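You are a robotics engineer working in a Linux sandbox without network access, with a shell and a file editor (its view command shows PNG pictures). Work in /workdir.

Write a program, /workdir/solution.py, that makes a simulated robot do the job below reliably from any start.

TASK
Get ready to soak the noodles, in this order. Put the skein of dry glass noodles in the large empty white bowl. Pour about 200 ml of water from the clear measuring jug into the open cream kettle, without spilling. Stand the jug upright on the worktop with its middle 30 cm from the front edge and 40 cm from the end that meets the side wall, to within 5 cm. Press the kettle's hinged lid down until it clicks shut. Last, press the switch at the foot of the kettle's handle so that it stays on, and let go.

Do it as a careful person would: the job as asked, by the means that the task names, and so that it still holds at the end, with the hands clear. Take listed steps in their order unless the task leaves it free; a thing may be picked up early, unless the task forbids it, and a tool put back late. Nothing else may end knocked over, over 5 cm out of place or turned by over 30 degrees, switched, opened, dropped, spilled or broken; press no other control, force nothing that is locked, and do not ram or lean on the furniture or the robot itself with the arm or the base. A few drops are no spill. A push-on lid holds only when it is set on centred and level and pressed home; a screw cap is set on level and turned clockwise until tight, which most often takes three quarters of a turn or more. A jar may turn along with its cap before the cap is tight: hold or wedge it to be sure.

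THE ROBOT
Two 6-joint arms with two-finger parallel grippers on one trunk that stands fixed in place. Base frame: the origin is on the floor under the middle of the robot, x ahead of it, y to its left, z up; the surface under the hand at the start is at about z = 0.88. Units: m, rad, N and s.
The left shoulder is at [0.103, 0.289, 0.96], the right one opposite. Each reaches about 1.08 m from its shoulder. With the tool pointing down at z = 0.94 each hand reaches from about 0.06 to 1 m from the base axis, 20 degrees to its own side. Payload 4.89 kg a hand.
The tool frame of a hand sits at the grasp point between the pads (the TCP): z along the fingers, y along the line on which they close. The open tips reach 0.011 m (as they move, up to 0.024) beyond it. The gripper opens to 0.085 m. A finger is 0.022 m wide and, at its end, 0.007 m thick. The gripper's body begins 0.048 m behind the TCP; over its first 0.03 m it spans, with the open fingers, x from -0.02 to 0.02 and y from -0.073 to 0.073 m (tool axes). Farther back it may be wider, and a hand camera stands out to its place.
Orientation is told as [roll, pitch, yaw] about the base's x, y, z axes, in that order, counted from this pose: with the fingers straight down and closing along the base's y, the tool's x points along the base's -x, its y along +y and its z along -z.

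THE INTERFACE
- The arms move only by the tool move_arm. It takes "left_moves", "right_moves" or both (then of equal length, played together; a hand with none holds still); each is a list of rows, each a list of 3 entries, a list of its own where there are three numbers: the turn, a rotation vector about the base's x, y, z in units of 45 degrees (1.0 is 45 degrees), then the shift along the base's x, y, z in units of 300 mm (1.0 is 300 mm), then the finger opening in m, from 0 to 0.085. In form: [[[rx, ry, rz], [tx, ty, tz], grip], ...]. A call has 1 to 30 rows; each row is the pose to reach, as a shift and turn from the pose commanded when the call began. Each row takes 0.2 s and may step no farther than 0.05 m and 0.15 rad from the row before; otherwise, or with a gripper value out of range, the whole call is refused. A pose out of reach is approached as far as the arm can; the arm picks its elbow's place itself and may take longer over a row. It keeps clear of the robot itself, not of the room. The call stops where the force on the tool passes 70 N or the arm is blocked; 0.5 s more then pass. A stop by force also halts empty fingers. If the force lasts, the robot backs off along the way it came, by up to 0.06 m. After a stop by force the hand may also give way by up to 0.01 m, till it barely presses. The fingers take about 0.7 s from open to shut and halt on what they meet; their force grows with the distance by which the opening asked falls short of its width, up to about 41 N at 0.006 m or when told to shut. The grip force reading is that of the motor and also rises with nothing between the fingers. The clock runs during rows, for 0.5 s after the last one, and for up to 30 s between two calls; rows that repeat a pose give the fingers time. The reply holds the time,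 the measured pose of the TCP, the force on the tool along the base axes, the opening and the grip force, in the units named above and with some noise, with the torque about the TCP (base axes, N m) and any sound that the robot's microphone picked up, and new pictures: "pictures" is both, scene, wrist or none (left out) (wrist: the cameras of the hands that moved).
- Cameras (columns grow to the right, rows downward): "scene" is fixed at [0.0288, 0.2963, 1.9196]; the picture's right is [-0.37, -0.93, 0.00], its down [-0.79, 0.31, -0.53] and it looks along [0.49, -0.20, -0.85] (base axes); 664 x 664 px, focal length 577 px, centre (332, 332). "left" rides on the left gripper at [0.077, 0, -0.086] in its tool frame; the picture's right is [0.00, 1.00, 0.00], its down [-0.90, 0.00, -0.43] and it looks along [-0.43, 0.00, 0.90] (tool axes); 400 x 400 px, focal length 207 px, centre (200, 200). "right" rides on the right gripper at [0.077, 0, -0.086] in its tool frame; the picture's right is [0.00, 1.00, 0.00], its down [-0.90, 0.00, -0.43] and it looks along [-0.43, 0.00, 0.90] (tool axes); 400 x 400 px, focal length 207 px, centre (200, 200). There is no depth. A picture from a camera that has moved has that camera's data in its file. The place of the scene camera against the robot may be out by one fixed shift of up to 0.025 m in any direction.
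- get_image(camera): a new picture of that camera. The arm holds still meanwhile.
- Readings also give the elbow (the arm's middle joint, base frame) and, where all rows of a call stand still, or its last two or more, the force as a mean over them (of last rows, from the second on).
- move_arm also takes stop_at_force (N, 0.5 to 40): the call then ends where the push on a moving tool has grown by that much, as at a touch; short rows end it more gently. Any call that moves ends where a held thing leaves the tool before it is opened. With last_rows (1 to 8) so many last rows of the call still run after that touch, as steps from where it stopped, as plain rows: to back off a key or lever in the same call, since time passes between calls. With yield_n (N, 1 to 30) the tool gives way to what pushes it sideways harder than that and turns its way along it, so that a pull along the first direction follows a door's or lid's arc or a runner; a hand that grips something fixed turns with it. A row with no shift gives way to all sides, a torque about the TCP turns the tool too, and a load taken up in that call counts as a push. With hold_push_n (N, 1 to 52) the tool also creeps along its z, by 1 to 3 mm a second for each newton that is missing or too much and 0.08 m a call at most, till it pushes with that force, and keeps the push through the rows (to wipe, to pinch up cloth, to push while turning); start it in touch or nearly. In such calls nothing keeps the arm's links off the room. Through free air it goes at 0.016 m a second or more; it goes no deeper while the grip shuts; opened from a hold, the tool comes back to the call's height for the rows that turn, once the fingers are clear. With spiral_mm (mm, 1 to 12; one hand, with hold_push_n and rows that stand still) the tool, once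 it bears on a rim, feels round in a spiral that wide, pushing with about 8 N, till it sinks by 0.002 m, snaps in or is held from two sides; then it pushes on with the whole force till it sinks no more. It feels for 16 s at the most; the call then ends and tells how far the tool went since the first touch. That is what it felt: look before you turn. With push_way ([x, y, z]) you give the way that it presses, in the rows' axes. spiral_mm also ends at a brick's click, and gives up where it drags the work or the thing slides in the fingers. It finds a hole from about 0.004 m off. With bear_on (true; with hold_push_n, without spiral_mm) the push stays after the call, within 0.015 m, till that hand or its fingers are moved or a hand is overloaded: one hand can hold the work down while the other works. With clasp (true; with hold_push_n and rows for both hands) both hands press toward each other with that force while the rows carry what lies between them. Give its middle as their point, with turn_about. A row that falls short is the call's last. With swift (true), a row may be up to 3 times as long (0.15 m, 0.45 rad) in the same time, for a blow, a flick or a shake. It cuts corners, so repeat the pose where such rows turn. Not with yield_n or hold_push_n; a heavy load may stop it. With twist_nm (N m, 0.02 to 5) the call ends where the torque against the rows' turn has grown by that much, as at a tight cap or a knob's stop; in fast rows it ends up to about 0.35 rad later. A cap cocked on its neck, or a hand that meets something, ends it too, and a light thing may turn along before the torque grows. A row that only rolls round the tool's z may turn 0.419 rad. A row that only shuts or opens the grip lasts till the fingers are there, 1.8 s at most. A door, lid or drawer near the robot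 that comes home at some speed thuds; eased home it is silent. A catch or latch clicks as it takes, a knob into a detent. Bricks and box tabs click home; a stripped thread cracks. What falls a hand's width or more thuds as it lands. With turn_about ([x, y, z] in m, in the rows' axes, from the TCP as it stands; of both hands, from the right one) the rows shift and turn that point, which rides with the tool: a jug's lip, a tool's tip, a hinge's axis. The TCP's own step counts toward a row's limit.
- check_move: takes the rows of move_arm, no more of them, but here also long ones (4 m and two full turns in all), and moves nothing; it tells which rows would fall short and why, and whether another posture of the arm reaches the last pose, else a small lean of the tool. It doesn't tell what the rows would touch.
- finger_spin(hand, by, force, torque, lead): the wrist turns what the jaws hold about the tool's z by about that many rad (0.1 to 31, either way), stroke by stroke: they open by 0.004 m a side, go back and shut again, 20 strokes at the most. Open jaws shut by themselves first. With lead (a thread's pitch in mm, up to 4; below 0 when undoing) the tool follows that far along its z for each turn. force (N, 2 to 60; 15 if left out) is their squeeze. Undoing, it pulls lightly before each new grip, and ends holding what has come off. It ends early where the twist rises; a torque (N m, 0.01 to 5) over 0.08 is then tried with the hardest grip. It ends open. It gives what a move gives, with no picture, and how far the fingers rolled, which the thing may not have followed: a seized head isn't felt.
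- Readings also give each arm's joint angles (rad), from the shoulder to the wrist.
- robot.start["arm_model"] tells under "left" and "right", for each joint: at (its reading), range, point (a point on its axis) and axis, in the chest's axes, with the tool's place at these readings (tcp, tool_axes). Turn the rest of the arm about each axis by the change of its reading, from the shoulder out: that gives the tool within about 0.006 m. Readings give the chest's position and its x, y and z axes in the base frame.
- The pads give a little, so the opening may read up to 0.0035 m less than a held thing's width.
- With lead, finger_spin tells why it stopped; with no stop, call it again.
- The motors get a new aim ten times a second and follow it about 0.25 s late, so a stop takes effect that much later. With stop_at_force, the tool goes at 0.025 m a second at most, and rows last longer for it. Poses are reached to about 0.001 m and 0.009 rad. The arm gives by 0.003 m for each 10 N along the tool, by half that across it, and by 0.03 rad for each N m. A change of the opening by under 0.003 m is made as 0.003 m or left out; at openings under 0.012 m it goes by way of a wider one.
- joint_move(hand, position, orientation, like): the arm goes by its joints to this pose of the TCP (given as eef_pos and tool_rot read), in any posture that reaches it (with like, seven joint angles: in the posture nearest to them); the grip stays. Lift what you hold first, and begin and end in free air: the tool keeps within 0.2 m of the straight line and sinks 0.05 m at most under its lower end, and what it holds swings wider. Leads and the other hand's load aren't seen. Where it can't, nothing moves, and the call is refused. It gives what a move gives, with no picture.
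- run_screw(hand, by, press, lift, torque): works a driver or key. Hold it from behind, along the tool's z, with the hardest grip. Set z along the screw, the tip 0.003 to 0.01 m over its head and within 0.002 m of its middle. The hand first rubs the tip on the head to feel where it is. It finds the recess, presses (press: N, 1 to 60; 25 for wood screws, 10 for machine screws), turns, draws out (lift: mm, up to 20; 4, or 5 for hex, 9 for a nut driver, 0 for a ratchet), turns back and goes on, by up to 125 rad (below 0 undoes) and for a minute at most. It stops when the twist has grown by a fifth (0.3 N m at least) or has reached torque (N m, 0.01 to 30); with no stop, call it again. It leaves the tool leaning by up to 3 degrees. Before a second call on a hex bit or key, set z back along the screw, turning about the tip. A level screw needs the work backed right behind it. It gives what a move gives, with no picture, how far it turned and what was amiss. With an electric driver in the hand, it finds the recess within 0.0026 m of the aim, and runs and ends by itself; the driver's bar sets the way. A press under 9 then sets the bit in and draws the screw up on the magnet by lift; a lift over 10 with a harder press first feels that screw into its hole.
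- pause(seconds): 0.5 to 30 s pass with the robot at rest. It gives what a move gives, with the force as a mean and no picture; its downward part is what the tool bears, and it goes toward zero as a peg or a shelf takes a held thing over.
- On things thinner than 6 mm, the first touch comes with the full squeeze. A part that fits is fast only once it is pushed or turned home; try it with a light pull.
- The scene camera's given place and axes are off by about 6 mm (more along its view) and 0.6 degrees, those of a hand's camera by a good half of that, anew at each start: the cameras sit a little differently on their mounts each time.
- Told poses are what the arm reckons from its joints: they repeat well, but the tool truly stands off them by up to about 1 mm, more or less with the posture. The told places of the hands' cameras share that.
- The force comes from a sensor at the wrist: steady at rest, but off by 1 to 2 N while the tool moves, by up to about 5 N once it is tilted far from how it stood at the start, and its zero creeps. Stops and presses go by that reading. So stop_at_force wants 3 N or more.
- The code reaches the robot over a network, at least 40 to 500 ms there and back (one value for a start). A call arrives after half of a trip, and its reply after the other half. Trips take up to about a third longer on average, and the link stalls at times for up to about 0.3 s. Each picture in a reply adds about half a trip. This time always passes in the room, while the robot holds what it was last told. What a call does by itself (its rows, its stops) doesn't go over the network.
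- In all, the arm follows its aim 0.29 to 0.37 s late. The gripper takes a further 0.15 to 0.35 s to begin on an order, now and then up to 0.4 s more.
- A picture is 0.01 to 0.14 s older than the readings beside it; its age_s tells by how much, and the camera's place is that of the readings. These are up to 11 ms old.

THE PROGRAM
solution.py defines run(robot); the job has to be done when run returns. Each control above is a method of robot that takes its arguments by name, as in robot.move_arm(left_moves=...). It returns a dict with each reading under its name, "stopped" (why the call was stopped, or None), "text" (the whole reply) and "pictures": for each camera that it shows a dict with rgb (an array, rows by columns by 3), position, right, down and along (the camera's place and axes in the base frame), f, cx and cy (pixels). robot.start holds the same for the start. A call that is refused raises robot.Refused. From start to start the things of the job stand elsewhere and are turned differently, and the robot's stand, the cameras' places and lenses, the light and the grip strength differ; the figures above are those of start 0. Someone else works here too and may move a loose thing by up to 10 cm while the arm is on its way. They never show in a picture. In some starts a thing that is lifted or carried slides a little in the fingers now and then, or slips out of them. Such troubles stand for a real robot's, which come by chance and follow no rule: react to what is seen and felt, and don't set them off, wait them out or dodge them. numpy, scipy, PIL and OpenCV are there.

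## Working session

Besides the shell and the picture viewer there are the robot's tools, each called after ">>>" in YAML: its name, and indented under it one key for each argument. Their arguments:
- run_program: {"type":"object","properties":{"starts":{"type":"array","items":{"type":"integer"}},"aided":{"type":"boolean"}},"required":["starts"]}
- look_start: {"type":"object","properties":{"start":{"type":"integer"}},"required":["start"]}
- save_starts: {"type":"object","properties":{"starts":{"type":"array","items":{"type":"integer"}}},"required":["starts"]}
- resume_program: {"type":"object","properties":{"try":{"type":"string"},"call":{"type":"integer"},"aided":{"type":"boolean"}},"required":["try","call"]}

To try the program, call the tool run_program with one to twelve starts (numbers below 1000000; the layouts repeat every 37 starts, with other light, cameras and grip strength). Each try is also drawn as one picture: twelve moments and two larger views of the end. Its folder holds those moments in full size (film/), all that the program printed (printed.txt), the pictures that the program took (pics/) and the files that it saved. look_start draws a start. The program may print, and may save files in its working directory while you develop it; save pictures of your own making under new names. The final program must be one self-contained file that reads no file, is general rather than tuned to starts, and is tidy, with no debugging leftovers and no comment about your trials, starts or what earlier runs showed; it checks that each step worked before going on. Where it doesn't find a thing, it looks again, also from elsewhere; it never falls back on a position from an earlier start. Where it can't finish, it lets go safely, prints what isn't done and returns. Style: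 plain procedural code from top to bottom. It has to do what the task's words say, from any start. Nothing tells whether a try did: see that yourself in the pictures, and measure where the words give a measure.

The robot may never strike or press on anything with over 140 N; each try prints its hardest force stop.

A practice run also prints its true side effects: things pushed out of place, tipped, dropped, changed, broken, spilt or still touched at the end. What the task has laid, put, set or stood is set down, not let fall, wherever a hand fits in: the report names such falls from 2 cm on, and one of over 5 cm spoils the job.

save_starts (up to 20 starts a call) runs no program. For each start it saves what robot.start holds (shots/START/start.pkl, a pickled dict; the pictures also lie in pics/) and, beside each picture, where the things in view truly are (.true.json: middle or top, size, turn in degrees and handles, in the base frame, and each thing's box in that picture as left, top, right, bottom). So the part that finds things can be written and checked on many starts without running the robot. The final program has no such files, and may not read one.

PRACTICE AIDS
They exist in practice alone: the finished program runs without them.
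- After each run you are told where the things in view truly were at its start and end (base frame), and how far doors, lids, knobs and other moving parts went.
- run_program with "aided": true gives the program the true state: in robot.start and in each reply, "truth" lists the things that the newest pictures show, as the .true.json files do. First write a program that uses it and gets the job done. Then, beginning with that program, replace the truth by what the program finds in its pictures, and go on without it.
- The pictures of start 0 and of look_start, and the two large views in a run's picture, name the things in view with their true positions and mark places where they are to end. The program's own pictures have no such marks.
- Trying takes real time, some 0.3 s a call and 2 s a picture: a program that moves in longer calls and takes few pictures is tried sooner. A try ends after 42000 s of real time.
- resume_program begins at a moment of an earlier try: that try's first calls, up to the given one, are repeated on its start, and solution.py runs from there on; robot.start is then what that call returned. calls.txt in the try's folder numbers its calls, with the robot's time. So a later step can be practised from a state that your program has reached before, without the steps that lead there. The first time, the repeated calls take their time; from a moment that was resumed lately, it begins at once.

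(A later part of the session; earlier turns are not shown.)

>>> run_program:
  starts: [1029,1030,1031,1032,1035,1022,1023,1024,1026,1005,1013,1010]

```text
start 1029: the program ran to its end; ended at 267 s after 97 calls; force stops 0; side effects: none; picture: runs/018_start1029/film.png
truly, at the start (base frame, m): skein of dry glass noodles middle [0.338, 0.312, 0.895], turned -179.0 degrees; soaking bowl middle [0.462, -0.115, 0.922], turned 6.0 degrees; measuring jug middle [0.566, 0.227, 0.952], turned -74.0 degrees; kettle middle [0.975, 0.317, 0.994], turned -70.0 degrees; worktop left of the sink top [0.5, -0.1, 0.88], turned -90.0 degrees; kettle lid middle [0.983, 0.297, 1.152], turned to 82.0 degrees (shut 0.0, open 82.0); kettle switch middle [0.892, 0.262, 0.918], turned to 0.0 degrees (shut 0.0, open 14.0)
truly, at the end (base frame, m): skein of dry glass noodles middle [0.464, -0.117, 0.926], turned 135.0 degrees; soaking bowl middle [0.462, -0.115, 0.922], turned 6.0 degrees; measuring jug middle [0.596, 0.21, 0.952], turned 108.0 degrees; kettle middle [0.975, 0.317, 0.994], turned -70.0 degrees; worktop left of the sink top [0.5, -0.1, 0.88], turned -90.0 degrees; kettle lid middle [0.966, 0.344, 1.095], turned to -0.0 degrees (shut 0.0, open 82.0); kettle switch middle [0.893, 0.262, 0.909], turned to 14.0 degrees (shut 0.0, open 14.0)
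truly, parts that move: kettle lid turns from 0 (shut) to 82 (open) degrees: 82 at the start, -0 to 82 on the way, -0 at the end; kettle switch turns from 0 (shut) to 14 (open) degrees: 0 at the start, 0 to 14 on the way, 14 at the end; induction plate heat dial turns from 210 (shut) to 0 (open) degrees: 210 at the start, 210 to 210 on the way, 210 at the end; kitchen scale tare button slides from 0 (shut) to 2 (open) mm: -0 at the start, -0 to -0 on the way, -0 at the end
200 of the jug's 274 ml went into the kettle.

start 1030: the program ran to its end; ended at 243 s after 95 calls; force stops 0; side effects: none; picture: runs/018_start1030/film.png
truly, at the start (base frame, m): skein of dry glass noodles middle [0.368, 0.227, 0.895], turned -21.0 degrees; soaking bowl middle [0.341, -0.041, 0.922], turned -66.0 degrees; measuring jug middle [0.5, 0.257, 0.952], turned 90.0 degrees; kettle middle [0.925, 0.367, 0.994], turned -70.0 degrees; worktop left of the sink top [0.45, -0.05, 0.88], turned -90.0 degrees; kettle lid middle [0.933, 0.347, 1.152], turned to 82.0 degrees (shut 0.0, open 82.0); kettle switch middle [0.842, 0.312, 0.918], turned to 0.0 degrees (shut 0.0, open 14.0)
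truly, at the end (base frame, m): skein of dry glass noodles middle [0.34, -0.041, 0.926], turned -51.0 degrees; soaking bowl middle [0.341, -0.041, 0.922], turned -66.0 degrees; measuring jug middle [0.547, 0.259, 0.952], turned 109.0 degrees; kettle middle [0.925, 0.367, 0.994], turned -70.0 degrees; worktop left of the sink top [0.45, -0.05, 0.88], turned -90.0 degrees; kettle lid middle [0.916, 0.394, 1.095], turned to -0.0 degrees (shut 0.0, open 82.0); kettle switch middle [0.843, 0.312, 0.909], turned to 14.0 degrees (shut 0.0, open 14.0)
truly, parts that move: kettle lid turns from 0 (shut) to 82 (open) degrees: 82 at the start, -0 to 82 on the way, -0 at the end; kettle switch turns from 0 (shut) to 14 (open) degrees: 0 at the start, 0 to 14 on the way, 14 at the end; induction plate heat dial turns from 210 (shut) to 0 (open) degrees: 210 at the start, 210 to 210 on the way, 210 at the end; kitchen scale tare button slides from 0 (shut) to 2 (open) mm: -0 at the start, -0 to -0 on the way, -0 at the end
200 of the jug's 310 ml went into the kettle.

start 1031: the program ran to its end; ended at 252 s after 97 calls; force stops 0; side effects: none; picture: runs/018_start1031/film.png
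truly, at the start (base frame, m): skein of dry glass noodles middle [0.476, 0.312, 0.895], turned -105.0 degrees; soaking bowl middle [0.478, -0.081, 0.922], turned -93.0 degrees; measuring jug middle [0.351, 0.133, 0.952], turned -82.0 degrees; kettle middle [0.975, 0.367, 0.994], turned -70.0 degrees; worktop left of the sink top [0.5, -0.05, 0.88], turned -90.0 degrees; kettle lid middle [0.983, 0.347, 1.152], turned to 82.0 degrees (shut 0.0, open 82.0); kettle switch middle [0.892, 0.312, 0.918], turned to 0.0 degrees (shut 0.0, open 14.0)
truly, at the end (base frame, m): skein of dry glass noodles middle [0.478, -0.081, 0.926], turned 135.0 degrees; soaking bowl middle [0.478, -0.081, 0.922], turned -93.0 degrees; measuring jug middle [0.596, 0.262, 0.952], turned 107.0 degrees; kettle middle [0.975, 0.367, 0.994], turned -70.0 degrees; worktop left of the sink top [0.5, -0.05, 0.88], turned -90.0 degrees; kettle lid middle [0.966, 0.394, 1.095], turned to -0.0 degrees (shut 0.0, open 82.0); kettle switch middle [0.893, 0.313, 0.909], turned to 14.0 degrees (shut 0.0, open 14.0)
truly, parts that move: kettle lid turns from 0 (shut) to 82 (open) degrees: 82 at the start, -0 to 82 on the way, -0 at the end; kettle switch turns from 0 (shut) to 14 (open) degrees: 0 at the start, 0 to 14 on the way, 14 at the end; induction plate heat dial turns from 210 (shut) to 0 (open) degrees: 210 at the start, 210 to 210 on the way, 210 at the end; kitchen scale tare button slides from 0 (shut) to 2 (open) mm: -0 at the start, -0 to -0 on the way, -0 at the end
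198 of the jug's 279 ml went into the kettle.

start 1032: the program ran to its end; ended at 273 s after 105 calls; force stops 0; side effects: none; picture: runs/018_start1032/film.png
truly, at the start (base frame, m): skein of dry glass noodles middle [0.29, 0.326, 0.895], turned 161.0 degrees; soaking bowl middle [0.409, -0.168, 0.922], turned 95.0 degrees; measuring jug middle [0.474, 0.232, 0.952], turned 70.0 degrees; kettle middle [0.925, 0.317, 0.994], turned -70.0 degrees; worktop left of the sink top [0.45, -0.1, 0.88], turned -90.0 degrees; kettle lid middle [0.933, 0.297, 1.152], turned to 82.0 degrees (shut 0.0, open 82.0); kettle switch middle [0.842, 0.262, 0.918], turned to 0.0 degrees (shut 0.0, open 14.0)
truly, at the end (base frame, m): skein of dry glass noodles middle [0.41, -0.169, 0.926], turned 124.0 degrees; soaking bowl middle [0.409, -0.168, 0.922], turned 95.0 degrees; measuring jug middle [0.547, 0.21, 0.952], turned 110.0 degrees; kettle middle [0.925, 0.317, 0.994], turned -70.0 degrees; worktop left of the sink top [0.45, -0.1, 0.88], turned -90.0 degrees; kettle lid middle [0.916, 0.344, 1.095], turned to -0.0 degrees (shut 0.0, open 82.0); kettle switch middle [0.843, 0.263, 0.909], turned to 14.0 degrees (shut 0.0, open 14.0)
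truly, parts that move: kettle lid turns from 0 (shut) to 82 (open) degrees: 82 at the start, -0 to 82 on the way, -0 at the end; kettle switch turns from 0 (shut) to 14 (open) degrees: 0 at the start, 0 to 14 on the way, 14 at the end; induction plate heat dial turns from 210 (shut) to 0 (open) degrees: 210 at the start, 210 to 210 on the way, 210 at the end; kitchen scale tare button slides from 0 (shut) to 2 (open) mm: -0 at the start, -0 to -0 on the way, -0 at the end; second top drawer slides from 0 (shut) to 475 (open) mm: 0 at the start, 0 to 0 on the way, 0 at the end; second second drawer slides from 0 (shut) to 475 (open) mm: 0 at the start, 0 to 0 on the way, 0 at the end
189 of the jug's 269 ml went into the kettle.

start 1035: the program ran to its end; ended at 255 s after 96 calls; force stops 0; side effects: none; picture: runs/018_start1035/film.png
truly, at the start (base frame, m): skein of dry glass noodles middle [0.36, 0.245, 0.895], turned 102.0 degrees; soaking bowl middle [0.552, -0.438, 0.922], turned -32.0 degrees; measuring jug middle [0.517, 0.02, 0.952], turned 154.0 degrees; kettle middle [0.975, 0.317, 0.994], turned -70.0 degrees; worktop left of the sink top [0.5, -0.1, 0.88], turned -90.0 degrees; kettle lid middle [0.983, 0.297, 1.152], turned to 82.0 degrees (shut 0.0, open 82.0); kettle switch middle [0.892, 0.262, 0.918], turned to 0.0 degrees (shut 0.0, open 14.0)
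truly, at the end (base frame, m): skein of dry glass noodles middle [0.551, -0.439, 0.926], turned -13.0 degrees; soaking bowl middle [0.552, -0.438, 0.922], turned -32.0 degrees; measuring jug middle [0.598, 0.205, 0.952], turned 110.0 degrees; kettle middle [0.975, 0.317, 0.994], turned -70.0 degrees; worktop left of the sink top [0.5, -0.1, 0.88], turned -90.0 degrees; kettle lid middle [0.966, 0.344, 1.095], turned to -0.0 degrees (shut 0.0, open 82.0); kettle switch middle [0.893, 0.262, 0.909], turned to 14.0 degrees (shut 0.0, open 14.0)
truly, parts that move: kettle lid turns from 0 (shut) to 82 (open) degrees: 82 at the start, -0 to 82 on the way, -0 at the end; kettle switch turns from 0 (shut) to 14 (open) degrees: 0 at the start, 0 to 14 on the way, 14 at the end; induction plate heat dial turns from 210 (shut) to 0 (open) degrees: 210 at the start, 210 to 210 on the way, 210 at the end; kitchen scale tare button slides from 0 (shut) to 2 (open) mm: -0 at the start, -0 to -0 on the way, -0 at the end
197 of the jug's 298 ml went into the kettle.

start 1022: the program ran to its end; ended at 264 s after 96 calls; force stops 0; side effects: none; picture: runs/018_start1022/film.png
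truly, at the start (base frame, m): skein of dry glass noodles middle [0.309, 0.161, 0.895], turned -4.0 degrees; soaking bowl middle [0.343, -0.089, 0.922], turned 75.0 degrees; measuring jug middle [0.46, 0.28, 0.952], turned -10.0 degrees; kettle middle [0.925, 0.367, 0.994], turned -70.0 degrees; worktop left of the sink top [0.45, -0.05, 0.88], turned -90.0 degrees; kettle lid middle [0.933, 0.347, 1.152], turned to 82.0 degrees (shut 0.0, open 82.0); kettle switch middle [0.842, 0.312, 0.918], turned to 0.0 degrees (shut 0.0, open 14.0)
truly, at the end (base frame, m): skein of dry glass noodles middle [0.343, -0.089, 0.926], turned -44.0 degrees; soaking bowl middle [0.343, -0.089, 0.922], turned 76.0 degrees; measuring jug middle [0.547, 0.258, 0.952], turned 107.0 degrees; kettle middle [0.925, 0.367, 0.994], turned -70.0 degrees; worktop left of the sink top [0.45, -0.05, 0.88], turned -90.0 degrees; kettle lid middle [0.916, 0.394, 1.095], turned to -0.0 degrees (shut 0.0, open 82.0); kettle switch middle [0.843, 0.313, 0.909], turned to 14.0 degrees (shut 0.0, open 14.0)
truly, parts that move: kettle lid turns from 0 (shut) to 82 (open) degrees: 82 at the start, -0 to 82 on the way, -0 at the end; kettle switch turns from 0 (shut) to 14 (open) degrees: 0 at the start, 0 to 14 on the way, 14 at the end; induction plate heat dial turns from 210 (shut) to 0 (open) degrees: 210 at the start, 210 to 210 on the way, 210 at the end; kitchen scale tare button slides from 0 (shut) to 2 (open) mm: -0 at the start, -0 to -0 on the way, -0 at the end
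208 of the jug's 309 ml went into the kettle.

start 1023: the program ran to its end; ended at 251 s after 99 calls; force stops 0; side effects: none; picture: runs/018_start1023/film.png
truly, at the start (base frame, m): skein of dry glass noodles middle [0.325, 0.282, 0.895], turned 22.0 degrees; soaking bowl middle [0.444, -0.365, 0.922], turned -124.0 degrees; measuring jug middle [0.428, 0.049, 0.952], turned -4.0 degrees; kettle middle [0.925, 0.317, 0.994], turned -70.0 degrees; worktop left of the sink top [0.45, -0.1, 0.88], turned -90.0 degrees; kettle lid middle [0.933, 0.297, 1.152], turned to 82.0 degrees (shut 0.0, open 82.0); kettle switch middle [0.842, 0.262, 0.918], turned to 0.0 degrees (shut 0.0, open 14.0)
truly, at the end (base frame, m): skein of dry glass noodles middle [0.441, -0.365, 0.925], turned -7.0 degrees; soaking bowl middle [0.444, -0.365, 0.922], turned -124.0 degrees; measuring jug middle [0.549, 0.209, 0.952], turned 109.0 degrees; kettle middle [0.925, 0.317, 0.994], turned -70.0 degrees; worktop left of the sink top [0.45, -0.1, 0.88], turned -90.0 degrees; kettle lid middle [0.916, 0.344, 1.095], turned to -0.0 degrees (shut 0.0, open 82.0); kettle switch middle [0.843, 0.262, 0.909], turned to 14.0 degrees (shut 0.0, open 14.0)
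truly, parts that move: kettle lid turns from 0 (shut) to 82 (open) degrees: 82 at the start, -0 to 82 on the way, -0 at the end; kettle switch turns from 0 (shut) to 14 (open) degrees: 0 at the start, 0 to 14 on the way, 14 at the end; induction plate heat dial turns from 210 (shut) to 0 (open) degrees: 210 at the start, 210 to 210 on the way, 210 at the end; kitchen scale tare button slides from 0 (shut) to 2 (open) mm: -0 at the start, -0 to -0 on the way, -0 at the end
202 of the jug's 309 ml went into the kettle.

start 1024: the program ran to its end; ended at 278 s after 95 calls; force stops 0; side effects: none; picture: runs/018_start1024/film.png
truly, at the start (base frame, m): skein of dry glass noodles middle [0.532, 0.322, 0.895], turned -8.0 degrees; soaking bowl middle [0.456, -0.223, 0.922], turned -116.0 degrees; measuring jug middle [0.477, 0.117, 0.952], turned 53.0 degrees; kettle middle [0.925, 0.367, 0.994], turned -70.0 degrees; worktop left of the sink top [0.45, -0.05, 0.88], turned -90.0 degrees; kettle lid middle [0.933, 0.347, 1.152], turned to 82.0 degrees (shut 0.0, open 82.0); kettle switch middle [0.842, 0.312, 0.918], turned to 0.0 degrees (shut 0.0, open 14.0)
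truly, at the end (base frame, m): skein of dry glass noodles middle [0.456, -0.223, 0.926], turned -53.0 degrees; soaking bowl middle [0.456, -0.223, 0.922], turned -116.0 degrees; measuring jug middle [0.547, 0.26, 0.952], turned 109.0 degrees; kettle middle [0.925, 0.367, 0.994], turned -70.0 degrees; kettle lid middle [0.916, 0.394, 1.095], turned to -0.0 degrees (shut 0.0, open 82.0); kettle switch middle [0.843, 0.313, 0.909], turned to 14.0 degrees (shut 0.0, open 14.0)
truly, parts that move: kettle lid turns from 0 (shut) to 82 (open) degrees: 82 at the start, -0 to 82 on the way, -0 at the end; kettle switch turns from 0 (shut) to 14 (open) degrees: 0 at the start, 0 to 14 on the way, 14 at the end; induction plate heat dial turns from 210 (shut) to 0 (open) degrees: 210 at the start, 210 to 210 on the way, 210 at the end; kitchen scale tare button slides from 0 (shut) to 2 (open) mm: -0 at the start, -0 to -0 on the way, -0 at the end
197 of the jug's 263 ml went into the kettle.

start 1026: the program ran to its end; ended at 253 s after 96 calls; force stops 0; side effects: none; picture: runs/018_start1026/film.png
truly, at the start (base frame, m): skein of dry glass noodles middle [0.42, 0.07, 0.895], turned 128.0 degrees; soaking bowl middle [0.446, -0.14, 0.922], turned -77.0 degrees; measuring jug middle [0.432, 0.328, 0.952], turned 75.0 degrees; kettle middle [0.975, 0.317, 0.994], turned -70.0 degrees; worktop left of the sink top [0.5, -0.1, 0.88], turned -90.0 degrees; kettle lid middle [0.983, 0.297, 1.152], turned to 82.0 degrees (shut 0.0, open 82.0); kettle switch middle [0.892, 0.262, 0.918], turned to 0.0 degrees (shut 0.0, open 14.0)
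truly, at the end (base frame, m): skein of dry glass noodles middle [0.445, -0.14, 0.926], turned 23.0 degrees; soaking bowl middle [0.446, -0.14, 0.922], turned -77.0 degrees; kettle middle [0.975, 0.317, 0.994], turned -70.0 degrees; worktop left of the sink top [0.5, -0.1, 0.88], turned -90.0 degrees; kettle lid middle [0.966, 0.344, 1.095], turned to -0.0 degrees (shut 0.0, open 82.0); kettle switch middle [0.893, 0.262, 0.909], turned to 14.0 degrees (shut 0.0, open 14.0)
truly, parts that move: kettle lid turns from 0 (shut) to 82 (open) degrees: 82 at the start, -0 to 82 on the way, -0 at the end; kettle switch turns from 0 (shut) to 14 (open) degrees: 0 at the start, 0 to 14 on the way, 14 at the end; induction plate heat dial turns from 210 (shut) to 0 (open) degrees: 210 at the start, 210 to 210 on the way, 210 at the end; kitchen scale tare button slides from 0 (shut) to 2 (open) mm: -0 at the start, -0 to -0 on the way, -0 at the end
198 of the jug's 279 ml went into the kettle.

start 1005: the program ran to its end; ended at 245 s after 98 calls; force stops 0; side effects: none; picture: runs/018_start1005/film.png
truly, at the start (base frame, m): skein of dry glass noodles middle [0.313, 0.241, 0.895], turned 134.0 degrees; soaking bowl middle [0.328, -0.15, 0.922], turned 14.0 degrees; measuring jug middle [0.445, 0.259, 0.952], turned -91.0 degrees; kettle middle [0.925, 0.317, 0.994], turned -70.0 degrees; worktop left of the sink top [0.45, -0.1, 0.88], turned -90.0 degrees; kettle lid middle [0.933, 0.297, 1.152], turned to 82.0 degrees (shut 0.0, open 82.0); kettle switch middle [0.842, 0.262, 0.918], turned to 0.0 degrees (shut 0.0, open 14.0)
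truly, at the end (base frame, m): skein of dry glass noodles middle [0.328, -0.149, 0.926], turned 144.0 degrees; soaking bowl middle [0.327, -0.149, 0.922], turned 13.0 degrees; measuring jug middle [0.545, 0.204, 0.952], turned 104.0 degrees; kettle middle [0.925, 0.317, 0.994], turned -70.0 degrees; worktop left of the sink top [0.45, -0.1, 0.88], turned -90.0 degrees; kettle lid middle [0.916, 0.344, 1.095], turned to -0.0 degrees (shut 0.0, open 82.0); kettle switch middle [0.843, 0.262, 0.909], turned to 14.0 degrees (shut 0.0, open 14.0)
truly, parts that move: kettle lid turns from 0 (shut) to 82 (open) degrees: 82 at the start, -0 to 82 on the way, -0 at the end; kettle switch turns from 0 (shut) to 14 (open) degrees: 0 at the start, 0 to 14 on the way, 14 at the end; kitchen scale tare button slides from 0 (shut) to 2 (open) mm: -0 at the start, -0 to -0 on the way, -0 at the end; induction plate heat dial turns from 210 (shut) to 0 (open) degrees: 210 at the start, 210 to 210 on the way, 210 at the end
204 of the jug's 267 ml went into the kettle.

start 1013: the program ran to its end; ended at 252 s after 101 calls; force stops 0; side effects: none; picture: runs/018_start1013/film.png
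truly, at the start (base frame, m): skein of dry glass noodles middle [0.521, 0.32, 0.895], turned -164.0 degrees; soaking bowl middle [0.469, -0.145, 0.922], turned -20.0 degrees; measuring jug middle [0.523, 0.156, 0.952], turned -69.0 degrees; kettle middle [1.025, 0.317, 0.994], turned -70.0 degrees; worktop left of the sink top [0.55, -0.1, 0.88], turned -90.0 degrees; kettle lid middle [1.033, 0.297, 1.152], turned to 82.0 degrees (shut 0.0, open 82.0); kettle switch middle [0.942, 0.262, 0.918], turned to 0.0 degrees (shut 0.0, open 14.0)
truly, at the end (base frame, m): skein of dry glass noodles middle [0.467, -0.144, 0.926], turned 127.0 degrees; soaking bowl middle [0.469, -0.145, 0.922], turned -20.0 degrees; measuring jug middle [0.646, 0.211, 0.952], turned 110.0 degrees; kettle middle [1.025, 0.317, 0.994], turned -70.0 degrees; kettle lid middle [1.016, 0.344, 1.095], turned to -0.0 degrees (shut 0.0, open 82.0); kettle switch middle [0.943, 0.262, 0.909], turned to 14.0 degrees (shut 0.0, open 14.0)
truly, parts that move: kettle lid turns from 0 (shut) to 82 (open) degrees: 82 at the start, -0 to 82 on the way, -0 at the end; kettle switch turns from 0 (shut) to 14 (open) degrees: 0 at the start, 0 to 14 on the way, 14 at the end; induction plate heat dial turns from 210 (shut) to 0 (open) degrees: 210 at the start, 210 to 210 on the way, 210 at the end; kitchen scale tare button slides from 0 (shut) to 2 (open) mm: -0 at the start, -0 to -0 on the way, -0 at the end; second second drawer slides from 0 (shut) to 475 (open) mm: 0 at the start, 0 to 0 on the way, 0 at the end
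201 of the jug's 314 ml went into the kettle.

start 1010: the program ran to its end; ended at 251 s after 96 calls; force stops 0; side effects: none; picture: runs/018_start1010/film.png
truly, at the start (base frame, m): skein of dry glass noodles middle [0.357, 0.324, 0.895], turned 141.0 degrees; soaking bowl middle [0.336, -0.131, 0.922], turned -163.0 degrees; measuring jug middle [0.407, 0.114, 0.952], turned 99.0 degrees; kettle middle [0.925, 0.317, 0.994], turned -70.0 degrees; worktop left of the sink top [0.45, -0.1, 0.88], turned -90.0 degrees; kettle lid middle [0.933, 0.297, 1.152], turned to 82.0 degrees (shut 0.0, open 82.0); kettle switch middle [0.842, 0.262, 0.918], turned to 0.0 degrees (shut 0.0, open 14.0)
truly, at the end (base frame, m): skein of dry glass noodles middle [0.336, -0.132, 0.926], turned 126.0 degrees; soaking bowl middle [0.336, -0.131, 0.922], turned -163.0 degrees; measuring jug middle [0.55, 0.209, 0.952], turned 108.0 degrees; kettle middle [0.925, 0.317, 0.994], turned -70.0 degrees; worktop left of the sink top [0.45, -0.1, 0.88], turned -90.0 degrees; kettle lid middle [0.916, 0.344, 1.095], turned to -0.0 degrees (shut 0.0, open 82.0); kettle switch middle [0.843, 0.262, 0.909], turned to 14.0 degrees (shut 0.0, open 14.0)
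truly, parts that move: kettle lid turns from 0 (shut) to 82 (open) degrees: 82 at the start, -0 to 82 on the way, -0 at the end; kettle switch turns from 0 (shut) to 14 (open) degrees: 0 at the start, 0 to 14 on the way, 14 at the end; induction plate heat dial turns from 210 (shut) to 0 (open) degrees: 210 at the start, 210 to 210 on the way, 210 at the end; second top drawer slides from 0 (shut) to 475 (open) mm: 0 at the start, 0 to 0 on the way, 0 at the end; kitchen scale tare button slides from 0 (shut) to 2 (open) mm: -0 at the start, -0 to -0 on the way, -0 at the end; second second drawer slides from 0 (shut) to 475 (open) mm: 0 at the start, 0 to 0 on the way, 0 at the end
198 of the jug's 299 ml went into the kettle.
```

View /workdir/runs/018_start1026/film.png

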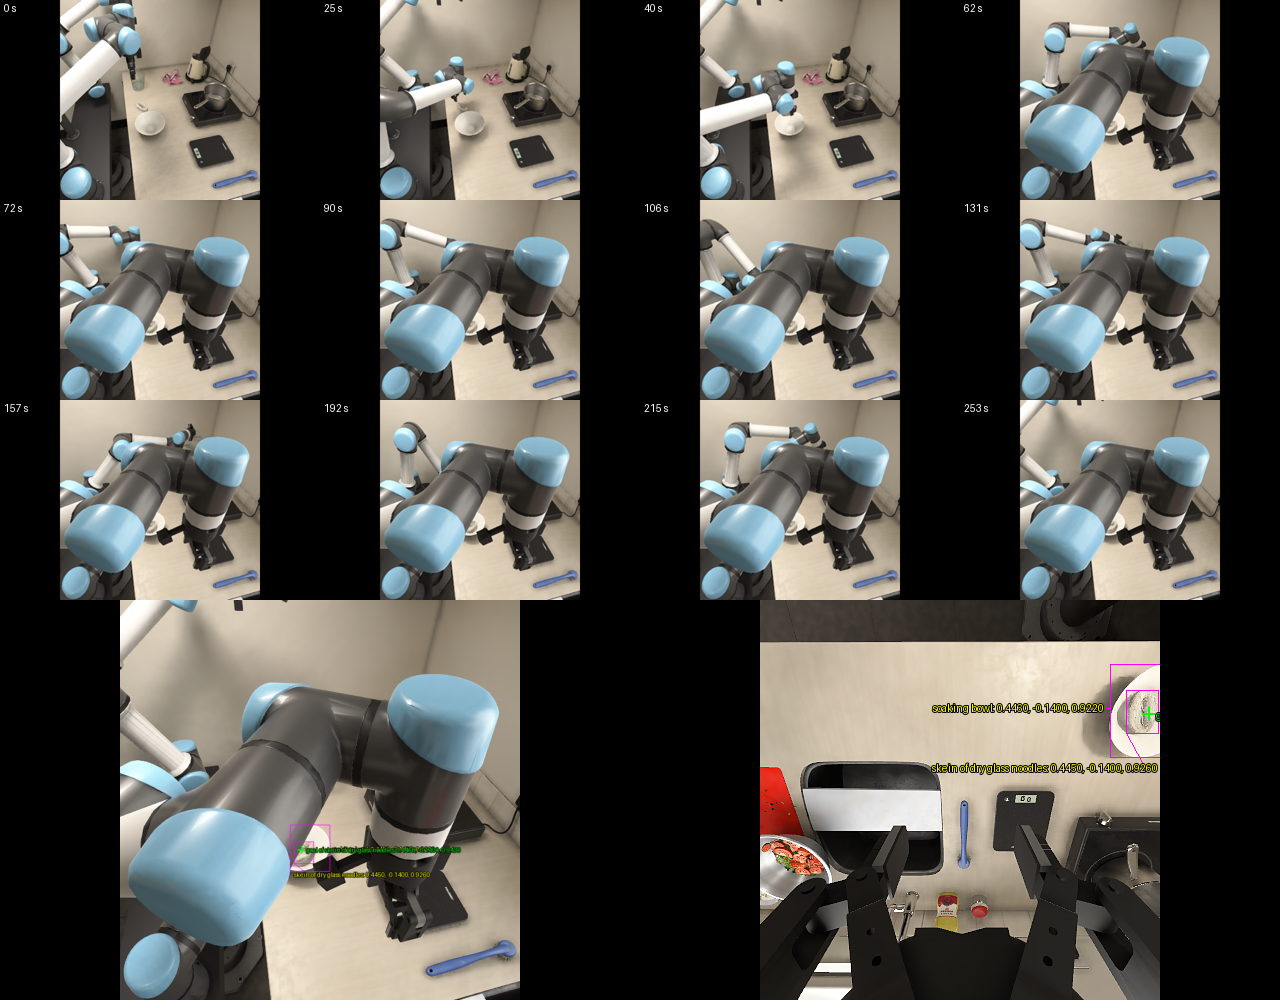

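```bash
cd /workdir; ls runs/018_start1026; cat runs/018_start1026/printed.txt; grep -il leant runs/018_*/calls.txt; wc -l solution.py; md5sum solution.py
```

```text
calls.txt
film
film.png
pics
printed.txt
solution.py
198 of the jug's 279 ml went into the kettle.
1133 solution.py
20fbaf2bb2eedbf196a47d232c5d3a83  solution.py
```

```bash
cd /workdir; ls runs/018_start1026/pics | tail -30; tail -32 runs/018_start1026/calls.txt | cut -c1-220
```

```text
019_right.json
019_right.png
021_right.json
021_right.png
026_right.json
026_right.png
032_left.json
032_left.png
036_left.json
036_left.png
038_left.json
038_left.png
053_left.json
053_left.png
058_left.json
058_left.png
061_left.json
061_left.png
069_left.json
069_left.png
096_left.json
096_left.png
100_left.json
100_left.png
104_left.json
104_left.png
114_left.json
114_left.png
121_left.json
121_left.png
65 187.2 s move_arm
66 191.7 s move_arm
67 193.4 s move_arm
68 195.0 s move_arm
69 196.9 s move_arm
70 198.9 s move_arm
71 202.0 s move_arm
72 202.2 s get_image
73 205.0 s move_arm
74 206.1 s move_arm
75 209.7 s move_arm
76 209.9 s get_image
77 212.1 s move_arm
78 215.4 s move_arm
79 215.6 s get_image
80 218.0 s move_arm
81 219.5 s move_arm
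82 224.9 s move_arm
83 226.3 s move_arm
84 230.6 s move_arm
85 231.6 s move_arm
86 233.1 s move_arm
87 234.7 s move_arm
88 234.9 s get_image
89 236.8 s move_arm
90 238.6 s move_arm
91 243.5 s move_arm
92 244.4 s move_arm
93 245.8 s move_arm
94 246.0 s get_image
95 247.8 s move_arm
96 252.4 s move_arm
```

```bash
cd /workdir; sed -n 1,420p solution.py
```

```text
"""Get ready to soak the noodles.

Skein into the bowl, 200 ml from the jug into the kettle, jug to its place, lid shut, kettle on.
Lengths are in metres and angles in degrees; places are in the base frame.
"""
import cv2
import numpy as np
from scipy.spatial.transform import Rotation

# The job
POUR_ML = 200.0
GOAL_FROM_FRONT, GOAL_FROM_WALL = 0.30, 0.40

# The things (heights are above the worktop)
TOP = 0.88
BOWL_RADIUS, BOWL_FOOT, BOWL_HEIGHT = 0.0945, 0.035, 0.085
# Jug frame: origin under its axis, x toward the handle, z up.
JUG_FOOT, JUG_RIM, JUG_HEIGHT = 0.050, 0.0595, 0.145
JUG_FLOOR, WATER_RADIUS, JUG_TAPER = 0.003, 0.0483, 0.069
JUG_BAR = 0.094
JUG_LIP = np.array([-0.072, 0.0, 0.141])
# The left hand takes the jug from the front while its handle points this way.
HANDLE_WAY = 108.0
# Water (ml) that stays in the jug when the hand tilts it so far.
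KEEPS_ML = [9, 17, 26, 36, 47, 58, 70, 81, 92, 118, 182, 257, 341, 410, 600, 780]
KEEPS_TILT = [80, 79, 78, 77, 76, 75, 74, 73, 72, 70, 66, 62, 58, 55, 45, 33]
# Kettle frame: origin under its axis, x toward the handle, z up.
KETTLE_RIM = 0.212
LID_HINGE = np.array([0.0617, 0.0, 0.215])
LID_OPEN = 82.0
SWITCH_BEARING, SWITCH_RADIUS, SWITCH_HEIGHT = -60.0, 0.114, 0.042

# The robot
UP = np.array([0.0, 0.0, 1.0])
TOOL_DOWN = np.diag([-1.0, 1.0, -1.0])
CAMERA_IN_TOOL, CAMERA_TILT = np.array([0.077, 0.0, -0.086]), 25.46
# Half of the open hand's outline as its camera sees it: pad, finger link and palm (tool frame).
HAND_OUTLINE = [
    [(0.0101, 0.0500, 0.0094), (0.0101, 0.0420, 0.0094), (-0.0096, 0.0424, 0.0098),
     (-0.0098, 0.0424, -0.0080), (-0.0099, 0.0424, -0.0263)],
    [(0.0198, 0.0300, -0.0486), (0.0206, 0.0200, -0.0603)],
    [(0.0110, 0.0149, -0.0486), (0.0110, 0.0080, -0.0486), (0.0072, 0.0, -0.0486)],
    [(0.0060, 0.0177, -0.0488), (0.0017, 0.0226, -0.0486), (-0.0051, 0.0270, -0.0475)]]
FINGERTIP = 0.024
# The skein is brittle, so the fingers only shut a little under its width.
SKEIN_GRIP = 0.051
LEAST_OPENING = {"skein": 0.0522, "jug": 0.005}
SHOULDER_HEIGHT, ARM_LENGTH, ARM_OFFSET, WRIST_LINK, HAND_LENGTH = 0.96, 0.817, 0.133, 0.100, 0.242
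WRIST_TURN, WRIST_FOLD, WRIST_NEAREST = 168.0, 64.0, 0.225
# Balls (x, y, z, radius in the tool frame) that hold the hand, its camera and its wrist.
HAND_BALLS = np.array([
    (0, 0.042, -0.005, 0.013), (0, -0.042, -0.005, 0.013), (0, 0.052, -0.035, 0.019),
    (0, -0.052, -0.035, 0.019), (0, 0.050, -0.065, 0.024), (0, -0.050, -0.065, 0.024),
    (0, 0, -0.095, 0.045), (0, 0, -0.135, 0.045), (0, 0, -0.185, 0.045), (0, 0, -0.242, 0.06),
    (-0.04, 0, -0.11, 0.028), (0.08, 0, -0.092, 0.028), (0.05, 0, -0.11, 0.02)])


class NotDone(Exception):
    """A step of the job can't be finished."""


class Slipped(Exception):
    """The held thing has left the fingers."""


# ---------------------------------------------------------------- geometry

def turn(axis, angle):
    return Rotation.from_rotvec(np.asarray(axis, float) * np.radians(angle)).as_matrix()


def along(bearing):
    """Level unit vector with this bearing."""
    return np.array([np.cos(np.radians(bearing)), np.sin(np.radians(bearing)), 0.0])


def bearing_of(vector):
    return np.degrees(np.arctan2(vector[1], vector[0]))


def wrap(angle):
    return (angle + 180.0) % 360.0 - 180.0


def at(place, height=0.0):
    """The point at this height above a place on the worktop."""
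    return np.array([place[0], place[1], TOP + height])


def apart(a, b):
    return float(np.hypot(a[0] - b[0], a[1] - b[1]))


def aim(bearing, pitch=90.0):
    """Tool axes for fingers that point along a bearing, pitched down (90 is straight down)."""
    return turn(UP, bearing) @ turn([0, 1, 0], pitch - 90.0) @ TOOL_DOWN


def heading_of(axes):
    return bearing_of(axes[:, 1]) - 90.0


def arm_base(bot, hand):
    return np.array(bot["robot"].start["arm_model"][hand]["point"][0]) + UP * SHOULDER_HEIGHT


def arm_bearing(bot, hand, point, axes):
    """Bearing of the upright plane in which the arm lies at this tool pose."""
    wrist = point - HAND_LENGTH * axes[:, 2] - arm_base(bot, hand)
    offset = np.degrees(np.arcsin(min(1.0, ARM_OFFSET / np.hypot(wrist[0], wrist[1]))))
    return bearing_of(wrist) + (offset if hand == "left" else -offset)


def posture(bot, hand, point, axes):
    """Spare reach, the forearm's end and the last joint's angle at this tool pose."""
    across = along(arm_bearing(bot, hand, point, axes) + 90.0)
    link = np.cross(axes[:, 2], across)
    link /= np.linalg.norm(link)
    side = 1.0 if hand == "left" else -1.0
    forearm_end = point - HAND_LENGTH * axes[:, 2] - WRIST_LINK * link + side * ARM_OFFSET * across
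    spare = ARM_LENGTH - np.linalg.norm(forearm_end - arm_base(bot, hand))
    return spare, forearm_end, np.degrees(np.arctan2(-axes[:, 1] @ link, -axes[:, 0] @ link))


# ---------------------------------------------------------------- motion

def pose(bot, hand):
    reply = bot["reply"]
    axes = Rotation.from_euler("xyz", reply[hand + "_tool_rot"]).as_matrix() @ TOOL_DOWN
    return np.array(reply[hand + "_eef_pos"]), axes


def opening(bot, hand):
    return bot["reply"][hand + "_grip_width"]


def follow(bot, hand, poses, **options):
    """Play tool poses, one a row. Tells whether they all ran."""
    for first in range(0, len(poses), 30):
        here, axes = pose(bot, hand)
        rows = [[(Rotation.from_matrix(a @ axes.T).as_rotvec() / (np.pi / 4)).tolist(),
                 ((p - here) / 0.3).tolist(), bot["grip"][hand]] for p, a in poses[first:first + 30]]
        bot["reply"] = bot["robot"].move_arm(**{hand + "_moves": rows}, pictures="none", **options)
        bot["heard"] += str(bot["reply"].get("heard") or "")
        if bot["held"] and opening(bot, hand) < LEAST_OPENING[bot["held"]]:
            bot["held"] = None
            raise Slipped()
        if bot["reply"]["stopped"]:
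            return False
    return True


def move(bot, hand, point, axes=None, step=0.035, swing=6.0, gentle=False, **options):
    """Go straight to a pose, turning the way that the wrist allows. Tells whether it got there."""
    here, now = pose(bot, hand)
    point = np.asarray(point, float)
    axes = now if axes is None else axes
    ends = [arm_bearing(bot, hand, p, a) for p, a in ((here, now), (point, axes))]
    spin = (ends[1] + wrap(heading_of(axes) - ends[1])) - (ends[0] + wrap(heading_of(now) - ends[0]))
    tip = Rotation.from_matrix(turn(UP, -spin) @ axes @ now.T).as_rotvec(degrees=True)
    rows = max(1.0, np.linalg.norm(point - here) / step, np.hypot(spin, np.linalg.norm(tip)) / swing)
    count = int(np.ceil(rows * (1.6 if gentle else 1.0)))
    shares = np.arange(1, count + 1) / count
    if gentle:
        shares = (1 - np.cos(np.pi * shares)) / 2
    poses = [(here + s * (point - here), turn(UP, s * spin) @ turn(tip, s) @ now) for s in shares]
    return follow(bot, hand, poses, **options) and np.linalg.norm(pose(bot, hand)[0] - point) < 0.008


def go(bot, hand, point, axes=None, **options):
    """A move through free air, which has to arrive."""
    if not (move(bot, hand, point, axes, **options) or move(bot, hand, point, axes, **options)):
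        raise NotDone("the %s hand can't get to %s" % (hand, np.round(point, 3)))


def shift(bot, hand, by, **options):
    return move(bot, hand, pose(bot, hand)[0] + by, **options)


def rise(bot, hand, height):
    """Go up until the tool is at least this high above the worktop, drawing in where reach is short."""
    here, axes = pose(bot, hand)
    if here[2] < TOP + height - 0.005:
        short = max(0.0, 0.03 - posture(bot, hand, at(here, height), axes)[0])
        move(bot, hand, at(here, height) + 1.3 * short * along(bearing_of(arm_base(bot, hand) - here)))


def set_grip(bot, hand, width):
    bot["grip"][hand] = float(np.clip(width, 0.0, 0.085))
    rows = [[[0, 0, 0], [0, 0, 0], bot["grip"][hand]]] * 3
    bot["reply"] = bot["robot"].move_arm(**{hand + "_moves": rows}, pictures="none")
    return opening(bot, hand)


def park(bot, hand):
    """Take a hand up and out of the other one's way, without swinging its shoulder over the worktop."""
    rise(bot, hand, 0.30)
    if hand == "left":
        go(bot, hand, [0.50, 0.34, 1.54], aim(0, 30))
    else:
        go(bot, hand, [0.50, -0.56, 1.36], aim(0))


# ---------------------------------------------------------------- pictures

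def study(picture, mount=(0.0, 0.0, 0.0, 0.0), grip=0.085):
    """A hand camera's picture with its edge maps; mount is the camera's shift and roll on its seat."""
    axes = np.column_stack([picture["right"], picture["down"], picture["along"]])
    light = np.log(picture["rgb"].astype(np.float32) + 12.0)
    smooth = cv2.GaussianBlur(light, (0, 0), 0.9)
    across, down = (cv2.Scharr(smooth, cv2.CV_32F, x, 1 - x) / 32 for x in (1, 0))
    energy = (across ** 2 + down ** 2).mean(axis=2)
    floor = 3 * np.percentile(energy[:220], 30) + 1e-5
    # Edge directions as doubled angles: both sides of a thin line agree and a jumble cancels out.
    edges = np.dstack([(across ** 2 - down ** 2).mean(axis=2), 2 * (across * down).mean(axis=2)])
    edges /= (cv2.GaussianBlur(energy, (0, 0), 2.5) + floor)[..., None]
    row, column = np.indices(energy.shape)
    aside = np.abs(column - picture["cx"]) - 900 * grip
    fingers = (row > 218 + 0.7 * np.maximum(0, aside - 25)) & (aside > -14 + 0.3 * np.clip(row - 262, 0, 50))
    return {"eye": np.array(picture["position"]) + axes @ mount[:3], "axes": axes @ turn(UP, mount[3]),
            "f": picture["f"], "centre": np.array([picture["cx"], picture["cy"]]) - 0.5,
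            "bright": smooth.mean(axis=2), "cool": smooth[..., 1:].mean(axis=2) - smooth[..., 0],
            "rough": np.minimum(np.log1p(cv2.GaussianBlur(energy, (0, 0), 1.2) / floor), 3.0),
            "seen": (~fingers & (row < 335)).astype(np.float32),
            "edges": {blur: cv2.GaussianBlur(edges, (0, 0), blur) for blur in (0.3, 1.2, 2.5)}}


def pixels(view, points):
    local = (points - view["eye"]).astype(np.float32) @ view["axes"].astype(np.float32)
    return view["f"] * local[..., :2] / np.maximum(local[..., 2:], 1e-3) + view["centre"].astype(np.float32)


def sample(image, where):
    """Values of an image at pixel places (candidates by points by 2); zero off the image."""
    where = np.clip(where, -9, 999).astype(np.float32)
    return np.concatenate([cv2.remap(image, where[i:i + 30000], None, cv2.INTER_LINEAR)
                           for i in range(0, len(where), 30000)])


def ring(radius, height, count=32, first=0.0, last=360.0, narrow=1.0):
    """Strokes (middle and a point just ahead) along a level circle or oval."""
    angles = np.radians(first + (last - first) * (np.arange(count) + 0.5) / count)[:, None] + [0.0, 0.01]
    return np.stack([radius * np.cos(angles), narrow * radius * np.sin(angles), height + 0 * angles], axis=-1)


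def line(start, end, count=8):
    """Strokes along a straight line."""
    shares = ((np.arange(count) + 0.5) / count)[:, None] + [0.0, 0.01]
    return np.asarray(start, float) + shares[..., None] * (np.asarray(end, float) - start)


def set_out(points, spots):
    """Points of a thing's own frame, for the thing standing at each of the spots (x, y, yaw)."""
    spots = np.asarray(spots, np.float32).reshape((len(spots),) + (1,) * (points.ndim - 1) + (-1,))
    cos, sin = np.cos(np.radians(spots[..., 2])), np.sin(np.radians(spots[..., 2]))
    x, y, z = np.moveaxis(points.astype(np.float32), -1, 0)
    return np.stack([spots[..., 0] + cos * x - sin * y, spots[..., 1] + sin * x + cos * y,
                     TOP + z + 0 * cos], axis=-1)


def agreement(view, strokes, blur):
    """For each candidate's strokes: the picture's edge strength along them, and the share in sight."""
    ends = pixels(view, strokes)
    way = ends[:, :, 1] - ends[:, :, 0]
    edges, seen = sample(view["edges"][blur], ends[:, :, 0]), sample(view["seen"], ends[:, :, 0])
    x, y = way[..., 0], way[..., 1]
    fit = (edges[..., 0] * (y * y - x * x) - edges[..., 1] * 2 * x * y) / (x * x + y * y + 1e-12)
    return (fit * seen).mean(axis=1), seen.mean(axis=1)


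def lattice(*ranges):
    return np.stack(np.meshgrid(*ranges, indexing="ij"), axis=-1).reshape(-1, len(ranges))


def home_in(score, guess, steps):
    """Climb score(candidates, blur) from a guess, on ever finer grids and ever sharper edges."""
    best = np.array(guess, float)
    offsets = lattice(*[np.arange(-2, 3) * step if step else [0.0] for step in steps])
    for scale, blur in ((1.0, 2.5), (0.5, 1.2), (0.25, 1.2), (0.12, 0.3), (0.05, 0.3)):
        merits = score(best + scale * offsets, blur)
        best = best + scale * offsets[np.argmax(merits)]
    return best, float(merits.max())


def find_mount(picture):
    """How the hand camera sits on its seat, from where it sees the open fingers and the palm."""
    tilt = np.radians(CAMERA_TILT)
    axes = np.array([[0, -np.cos(tilt), -np.sin(tilt)], [1, 0, 0], [0, -np.sin(tilt), np.cos(tilt)]])
    outline = np.concatenate([line(np.multiply(a, (1, side, 1)), np.multiply(b, (1, side, 1)), 6)
                              for side in (-1, 1) for run in HAND_OUTLINE for a, b in zip(run, run[1:])])
    outline = (outline - CAMERA_IN_TOOL) @ axes
    view = study(dict(picture, position=np.zeros(3), right=(1, 0, 0), down=(0, 1, 0), along=(0, 0, 1)))
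    view["seen"][:] = 1.0

    def score(mounts, blur):
        rolls = Rotation.from_rotvec(mounts[:, 3:] * UP, degrees=True).as_matrix()
        return agreement(view, np.einsum("mnsi,mij->mnsj", outline - mounts[:, None, None, :3], rolls), blur)[0]

    span = np.linspace(-0.008, 0.008, 17)
    mounts = lattice(span, span, 1.5 * span[::2], [0.0])
    mount, merit = home_in(score, mounts[np.argmax(score(mounts, 2.5))], (0.0008, 0.0008, 0.0012, 0.3))
    return mount if merit > 1.2 else np.zeros(4)


# ---------------------------------------------------------------- finding things

def facing(view, spots, aside=0.0):
    """The spots, each turned toward the camera and on by an angle."""
    to_eye = view["eye"][:2] - spots[:, :2]
    return np.column_stack([spots[:, :2], np.degrees(np.arctan2(to_eye[:, 1], to_eye[:, 0])) + aside])


def flanks(view, spots, low, high):
    """The two sides of an upright cone, given by two points (radius, height) of its wall."""
    radius = low[0] + (high[0] - low[0]) * (view["eye"][2] - TOP - low[1]) / (high[1] - low[1])
    distance = np.linalg.norm(view["eye"][:2] - spots[:, :2], axis=1) + 1e-6
    aside = np.degrees(np.arccos(np.clip(radius / distance, -1, 1)))
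    wall = line((low[0], 0, low[1]), (high[0], 0, high[1]), 10)
    return np.concatenate([set_out(wall, facing(view, spots, side * aside)) for side in (-1, 1)], axis=1)


def mirrored(*corners, count=4):
    """Strokes along a run of corners and along its mirror image across the thing's x."""
    return np.concatenate([line(np.multiply(a, (1, side, 1)), np.multiply(b, (1, side, 1)), count)
                           for side in (-1, 1) for a, b in zip(corners, corners[1:])])


def middling(view, image, points, share=0.5):
    """For each candidate, the median (or another quantile) of an image over its points."""
    where = np.clip(pixels(view, points), 0, np.array(image.shape[1::-1]) - 1)
    return np.sort(sample(image, where), axis=1)[:, int(share * points.shape[1])]


def pooled(views, judge):
    """One score over several views from judge(view, spots, blur), which gives merit and share in sight."""
    def score(spots, blur):
        merit, sight = np.sum([judge(view, spots, blur) for view in views], axis=0)
        return merit / np.maximum(sight, 0.75)
    return score


def worktop_spots(room, near, step):
    """Spots (x, y, 0) all over the worktop's free front part, or round a place where a thing was."""
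    corner = room["corner"]["place"]
    xs, ys = np.arange(0.01, 0.50, step) + corner[0], corner[1] - np.arange(0.03, 1.25, step)
    spots = lattice(xs, ys, [0.0])
    return spots if near is None else spots[np.linalg.norm(spots[:, :2] - near, axis=1) < 0.15]


def peaks(spots, merits, count):
    """The best few spots, no two of them close together."""
    merits, chosen = merits.copy(), []
    for _ in range(count):
        chosen.append(spots[np.argmax(merits)])
        merits[np.linalg.norm(spots[:, :2] - chosen[-1][:2], axis=1) < 0.03] = -np.inf
    return chosen


def best_of(fits, least):
    """Place and yaw of the best fit, if its merit is high enough."""
    spot, merit = max(fits, key=lambda fit: fit[1])
    return {"place": spot[:2], "yaw": float(wrap(spot[2]))} if merit > least else None


def find_corner(views):
    """Where the worktop's front edge meets the side wall; yaw is the way into the worktop."""
    def front(view, spots, blur):
        fit, sight = agreement(view, set_out(line((0, -0.35, 0), (0, 0.45, 0), 60), spots), blur)
        bright = [middling(view, view["bright"], set_out(line((x, -0.35, 0), (x, 0.45, 0), 20)[:, 0], spots))
                  for x in (0.015, -0.015)]
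        return fit * np.clip(bright[0] - bright[1], 0, 1), sight

    spots = lattice(np.arange(0.1, 0.6, 0.004), [0.0], np.arange(-10, 10.1, 1.0))
    score = pooled(views, front)
    edge, merit = home_in(score, spots[np.argmax(score(spots, 2.5))], (0.003, 0, 0.5))
    if merit < 0.8:
        return None

    def side(view, spots, blur):
        fit, sight = agreement(view, set_out(line((0.01, 0, 0), (0.40, 0, 0), 60), spots), blur)
        before, after = (agreement(view, set_out(line((0, y, 0), (0, y + 0.06, 0)), spots), blur)[0]
                         for y in (-0.065, 0.005))
        return fit + 0.4 * sight * (before - after), sight

    places = edge[:2] + np.arange(0.3, 1.0, 0.001)[:, None] * along(edge[2] + 90)[:2]
    spots = np.column_stack([places, np.full(len(places), edge[2])])
    return best_of(list(zip(spots, pooled(views, side)(spots, 1.2))), 0.5)


def find_bowl(views, room, near=None):
    """A round rim of the bowl's size, whiter within than the worktop round it."""
    rim = ring(BOWL_RADIUS, BOWL_HEIGHT, 40)
    within, without = (ring(BOWL_RADIUS + out, BOWL_HEIGHT, 16)[:, 0] for out in (-0.012, 0.012))

    def judge(view, spots, blur):
        fit, sight = agreement(view, set_out(rim, spots), blur)
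        inner, outer = (pixels(view, set_out(points, spots)) for points in (within, without))
        white, seen = view["bright"] + 2 * view["cool"], sample(view["seen"], inner) * sample(view["seen"], outer)
        whiter = np.clip(sample(white, inner) - sample(white, outer), -0.2, 0.2)
        return fit * np.clip(0.6 + 8 * (whiter * seen).sum(axis=1) / (seen.sum(axis=1) + 1), 0, 1), sight

    score, spots = pooled(views, judge), worktop_spots(room, near, 0.006)
    fits = [home_in(score, spot, (0.003, 0.003, 0)) for spot in peaks(spots, score(spots, 2.5), 3)]
    return best_of(fits, 1.15 if near is None else 0.55)


def find_skein(views, room, near=None):
    """An oval of strands that run round it, coloured like the smooth ground about it."""
    outlines = ring(0.0485, 0.017, 40, narrow=0.55), ring(0.029, 0.022, 24, narrow=0.28)
    slit = line((-0.022, 0, 0.02), (0.022, 0, 0.02), 10)[:, 0]
    disc = np.concatenate([ring(r, 0.02, 10)[:, 0] for r in (0.008, 0.016, 0.024)])
    beyond = ring(0.068, 0.015, 20)[:, 0]
    body = np.concatenate([ring(r, 0.024, 16, narrow=n)[:, 0] for r, n in ((0.037, 0.44), (0.044, 0.52))])
    ground = ring(0.066, 0.015, 24, narrow=0.68)[:, 0]

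    def pale(view, spots, inner, outer):
        """1 where a patch has one colour, much the same as the ground's, down to 0 where it hasn't."""
        inner, outer = set_out(inner, spots), set_out(outer, spots)
        cool, bright = (np.sort(sample(view[key], pixels(view, inner)), axis=1) for key in ("cool", "bright"))
        middle = inner.shape[1] // 2
```

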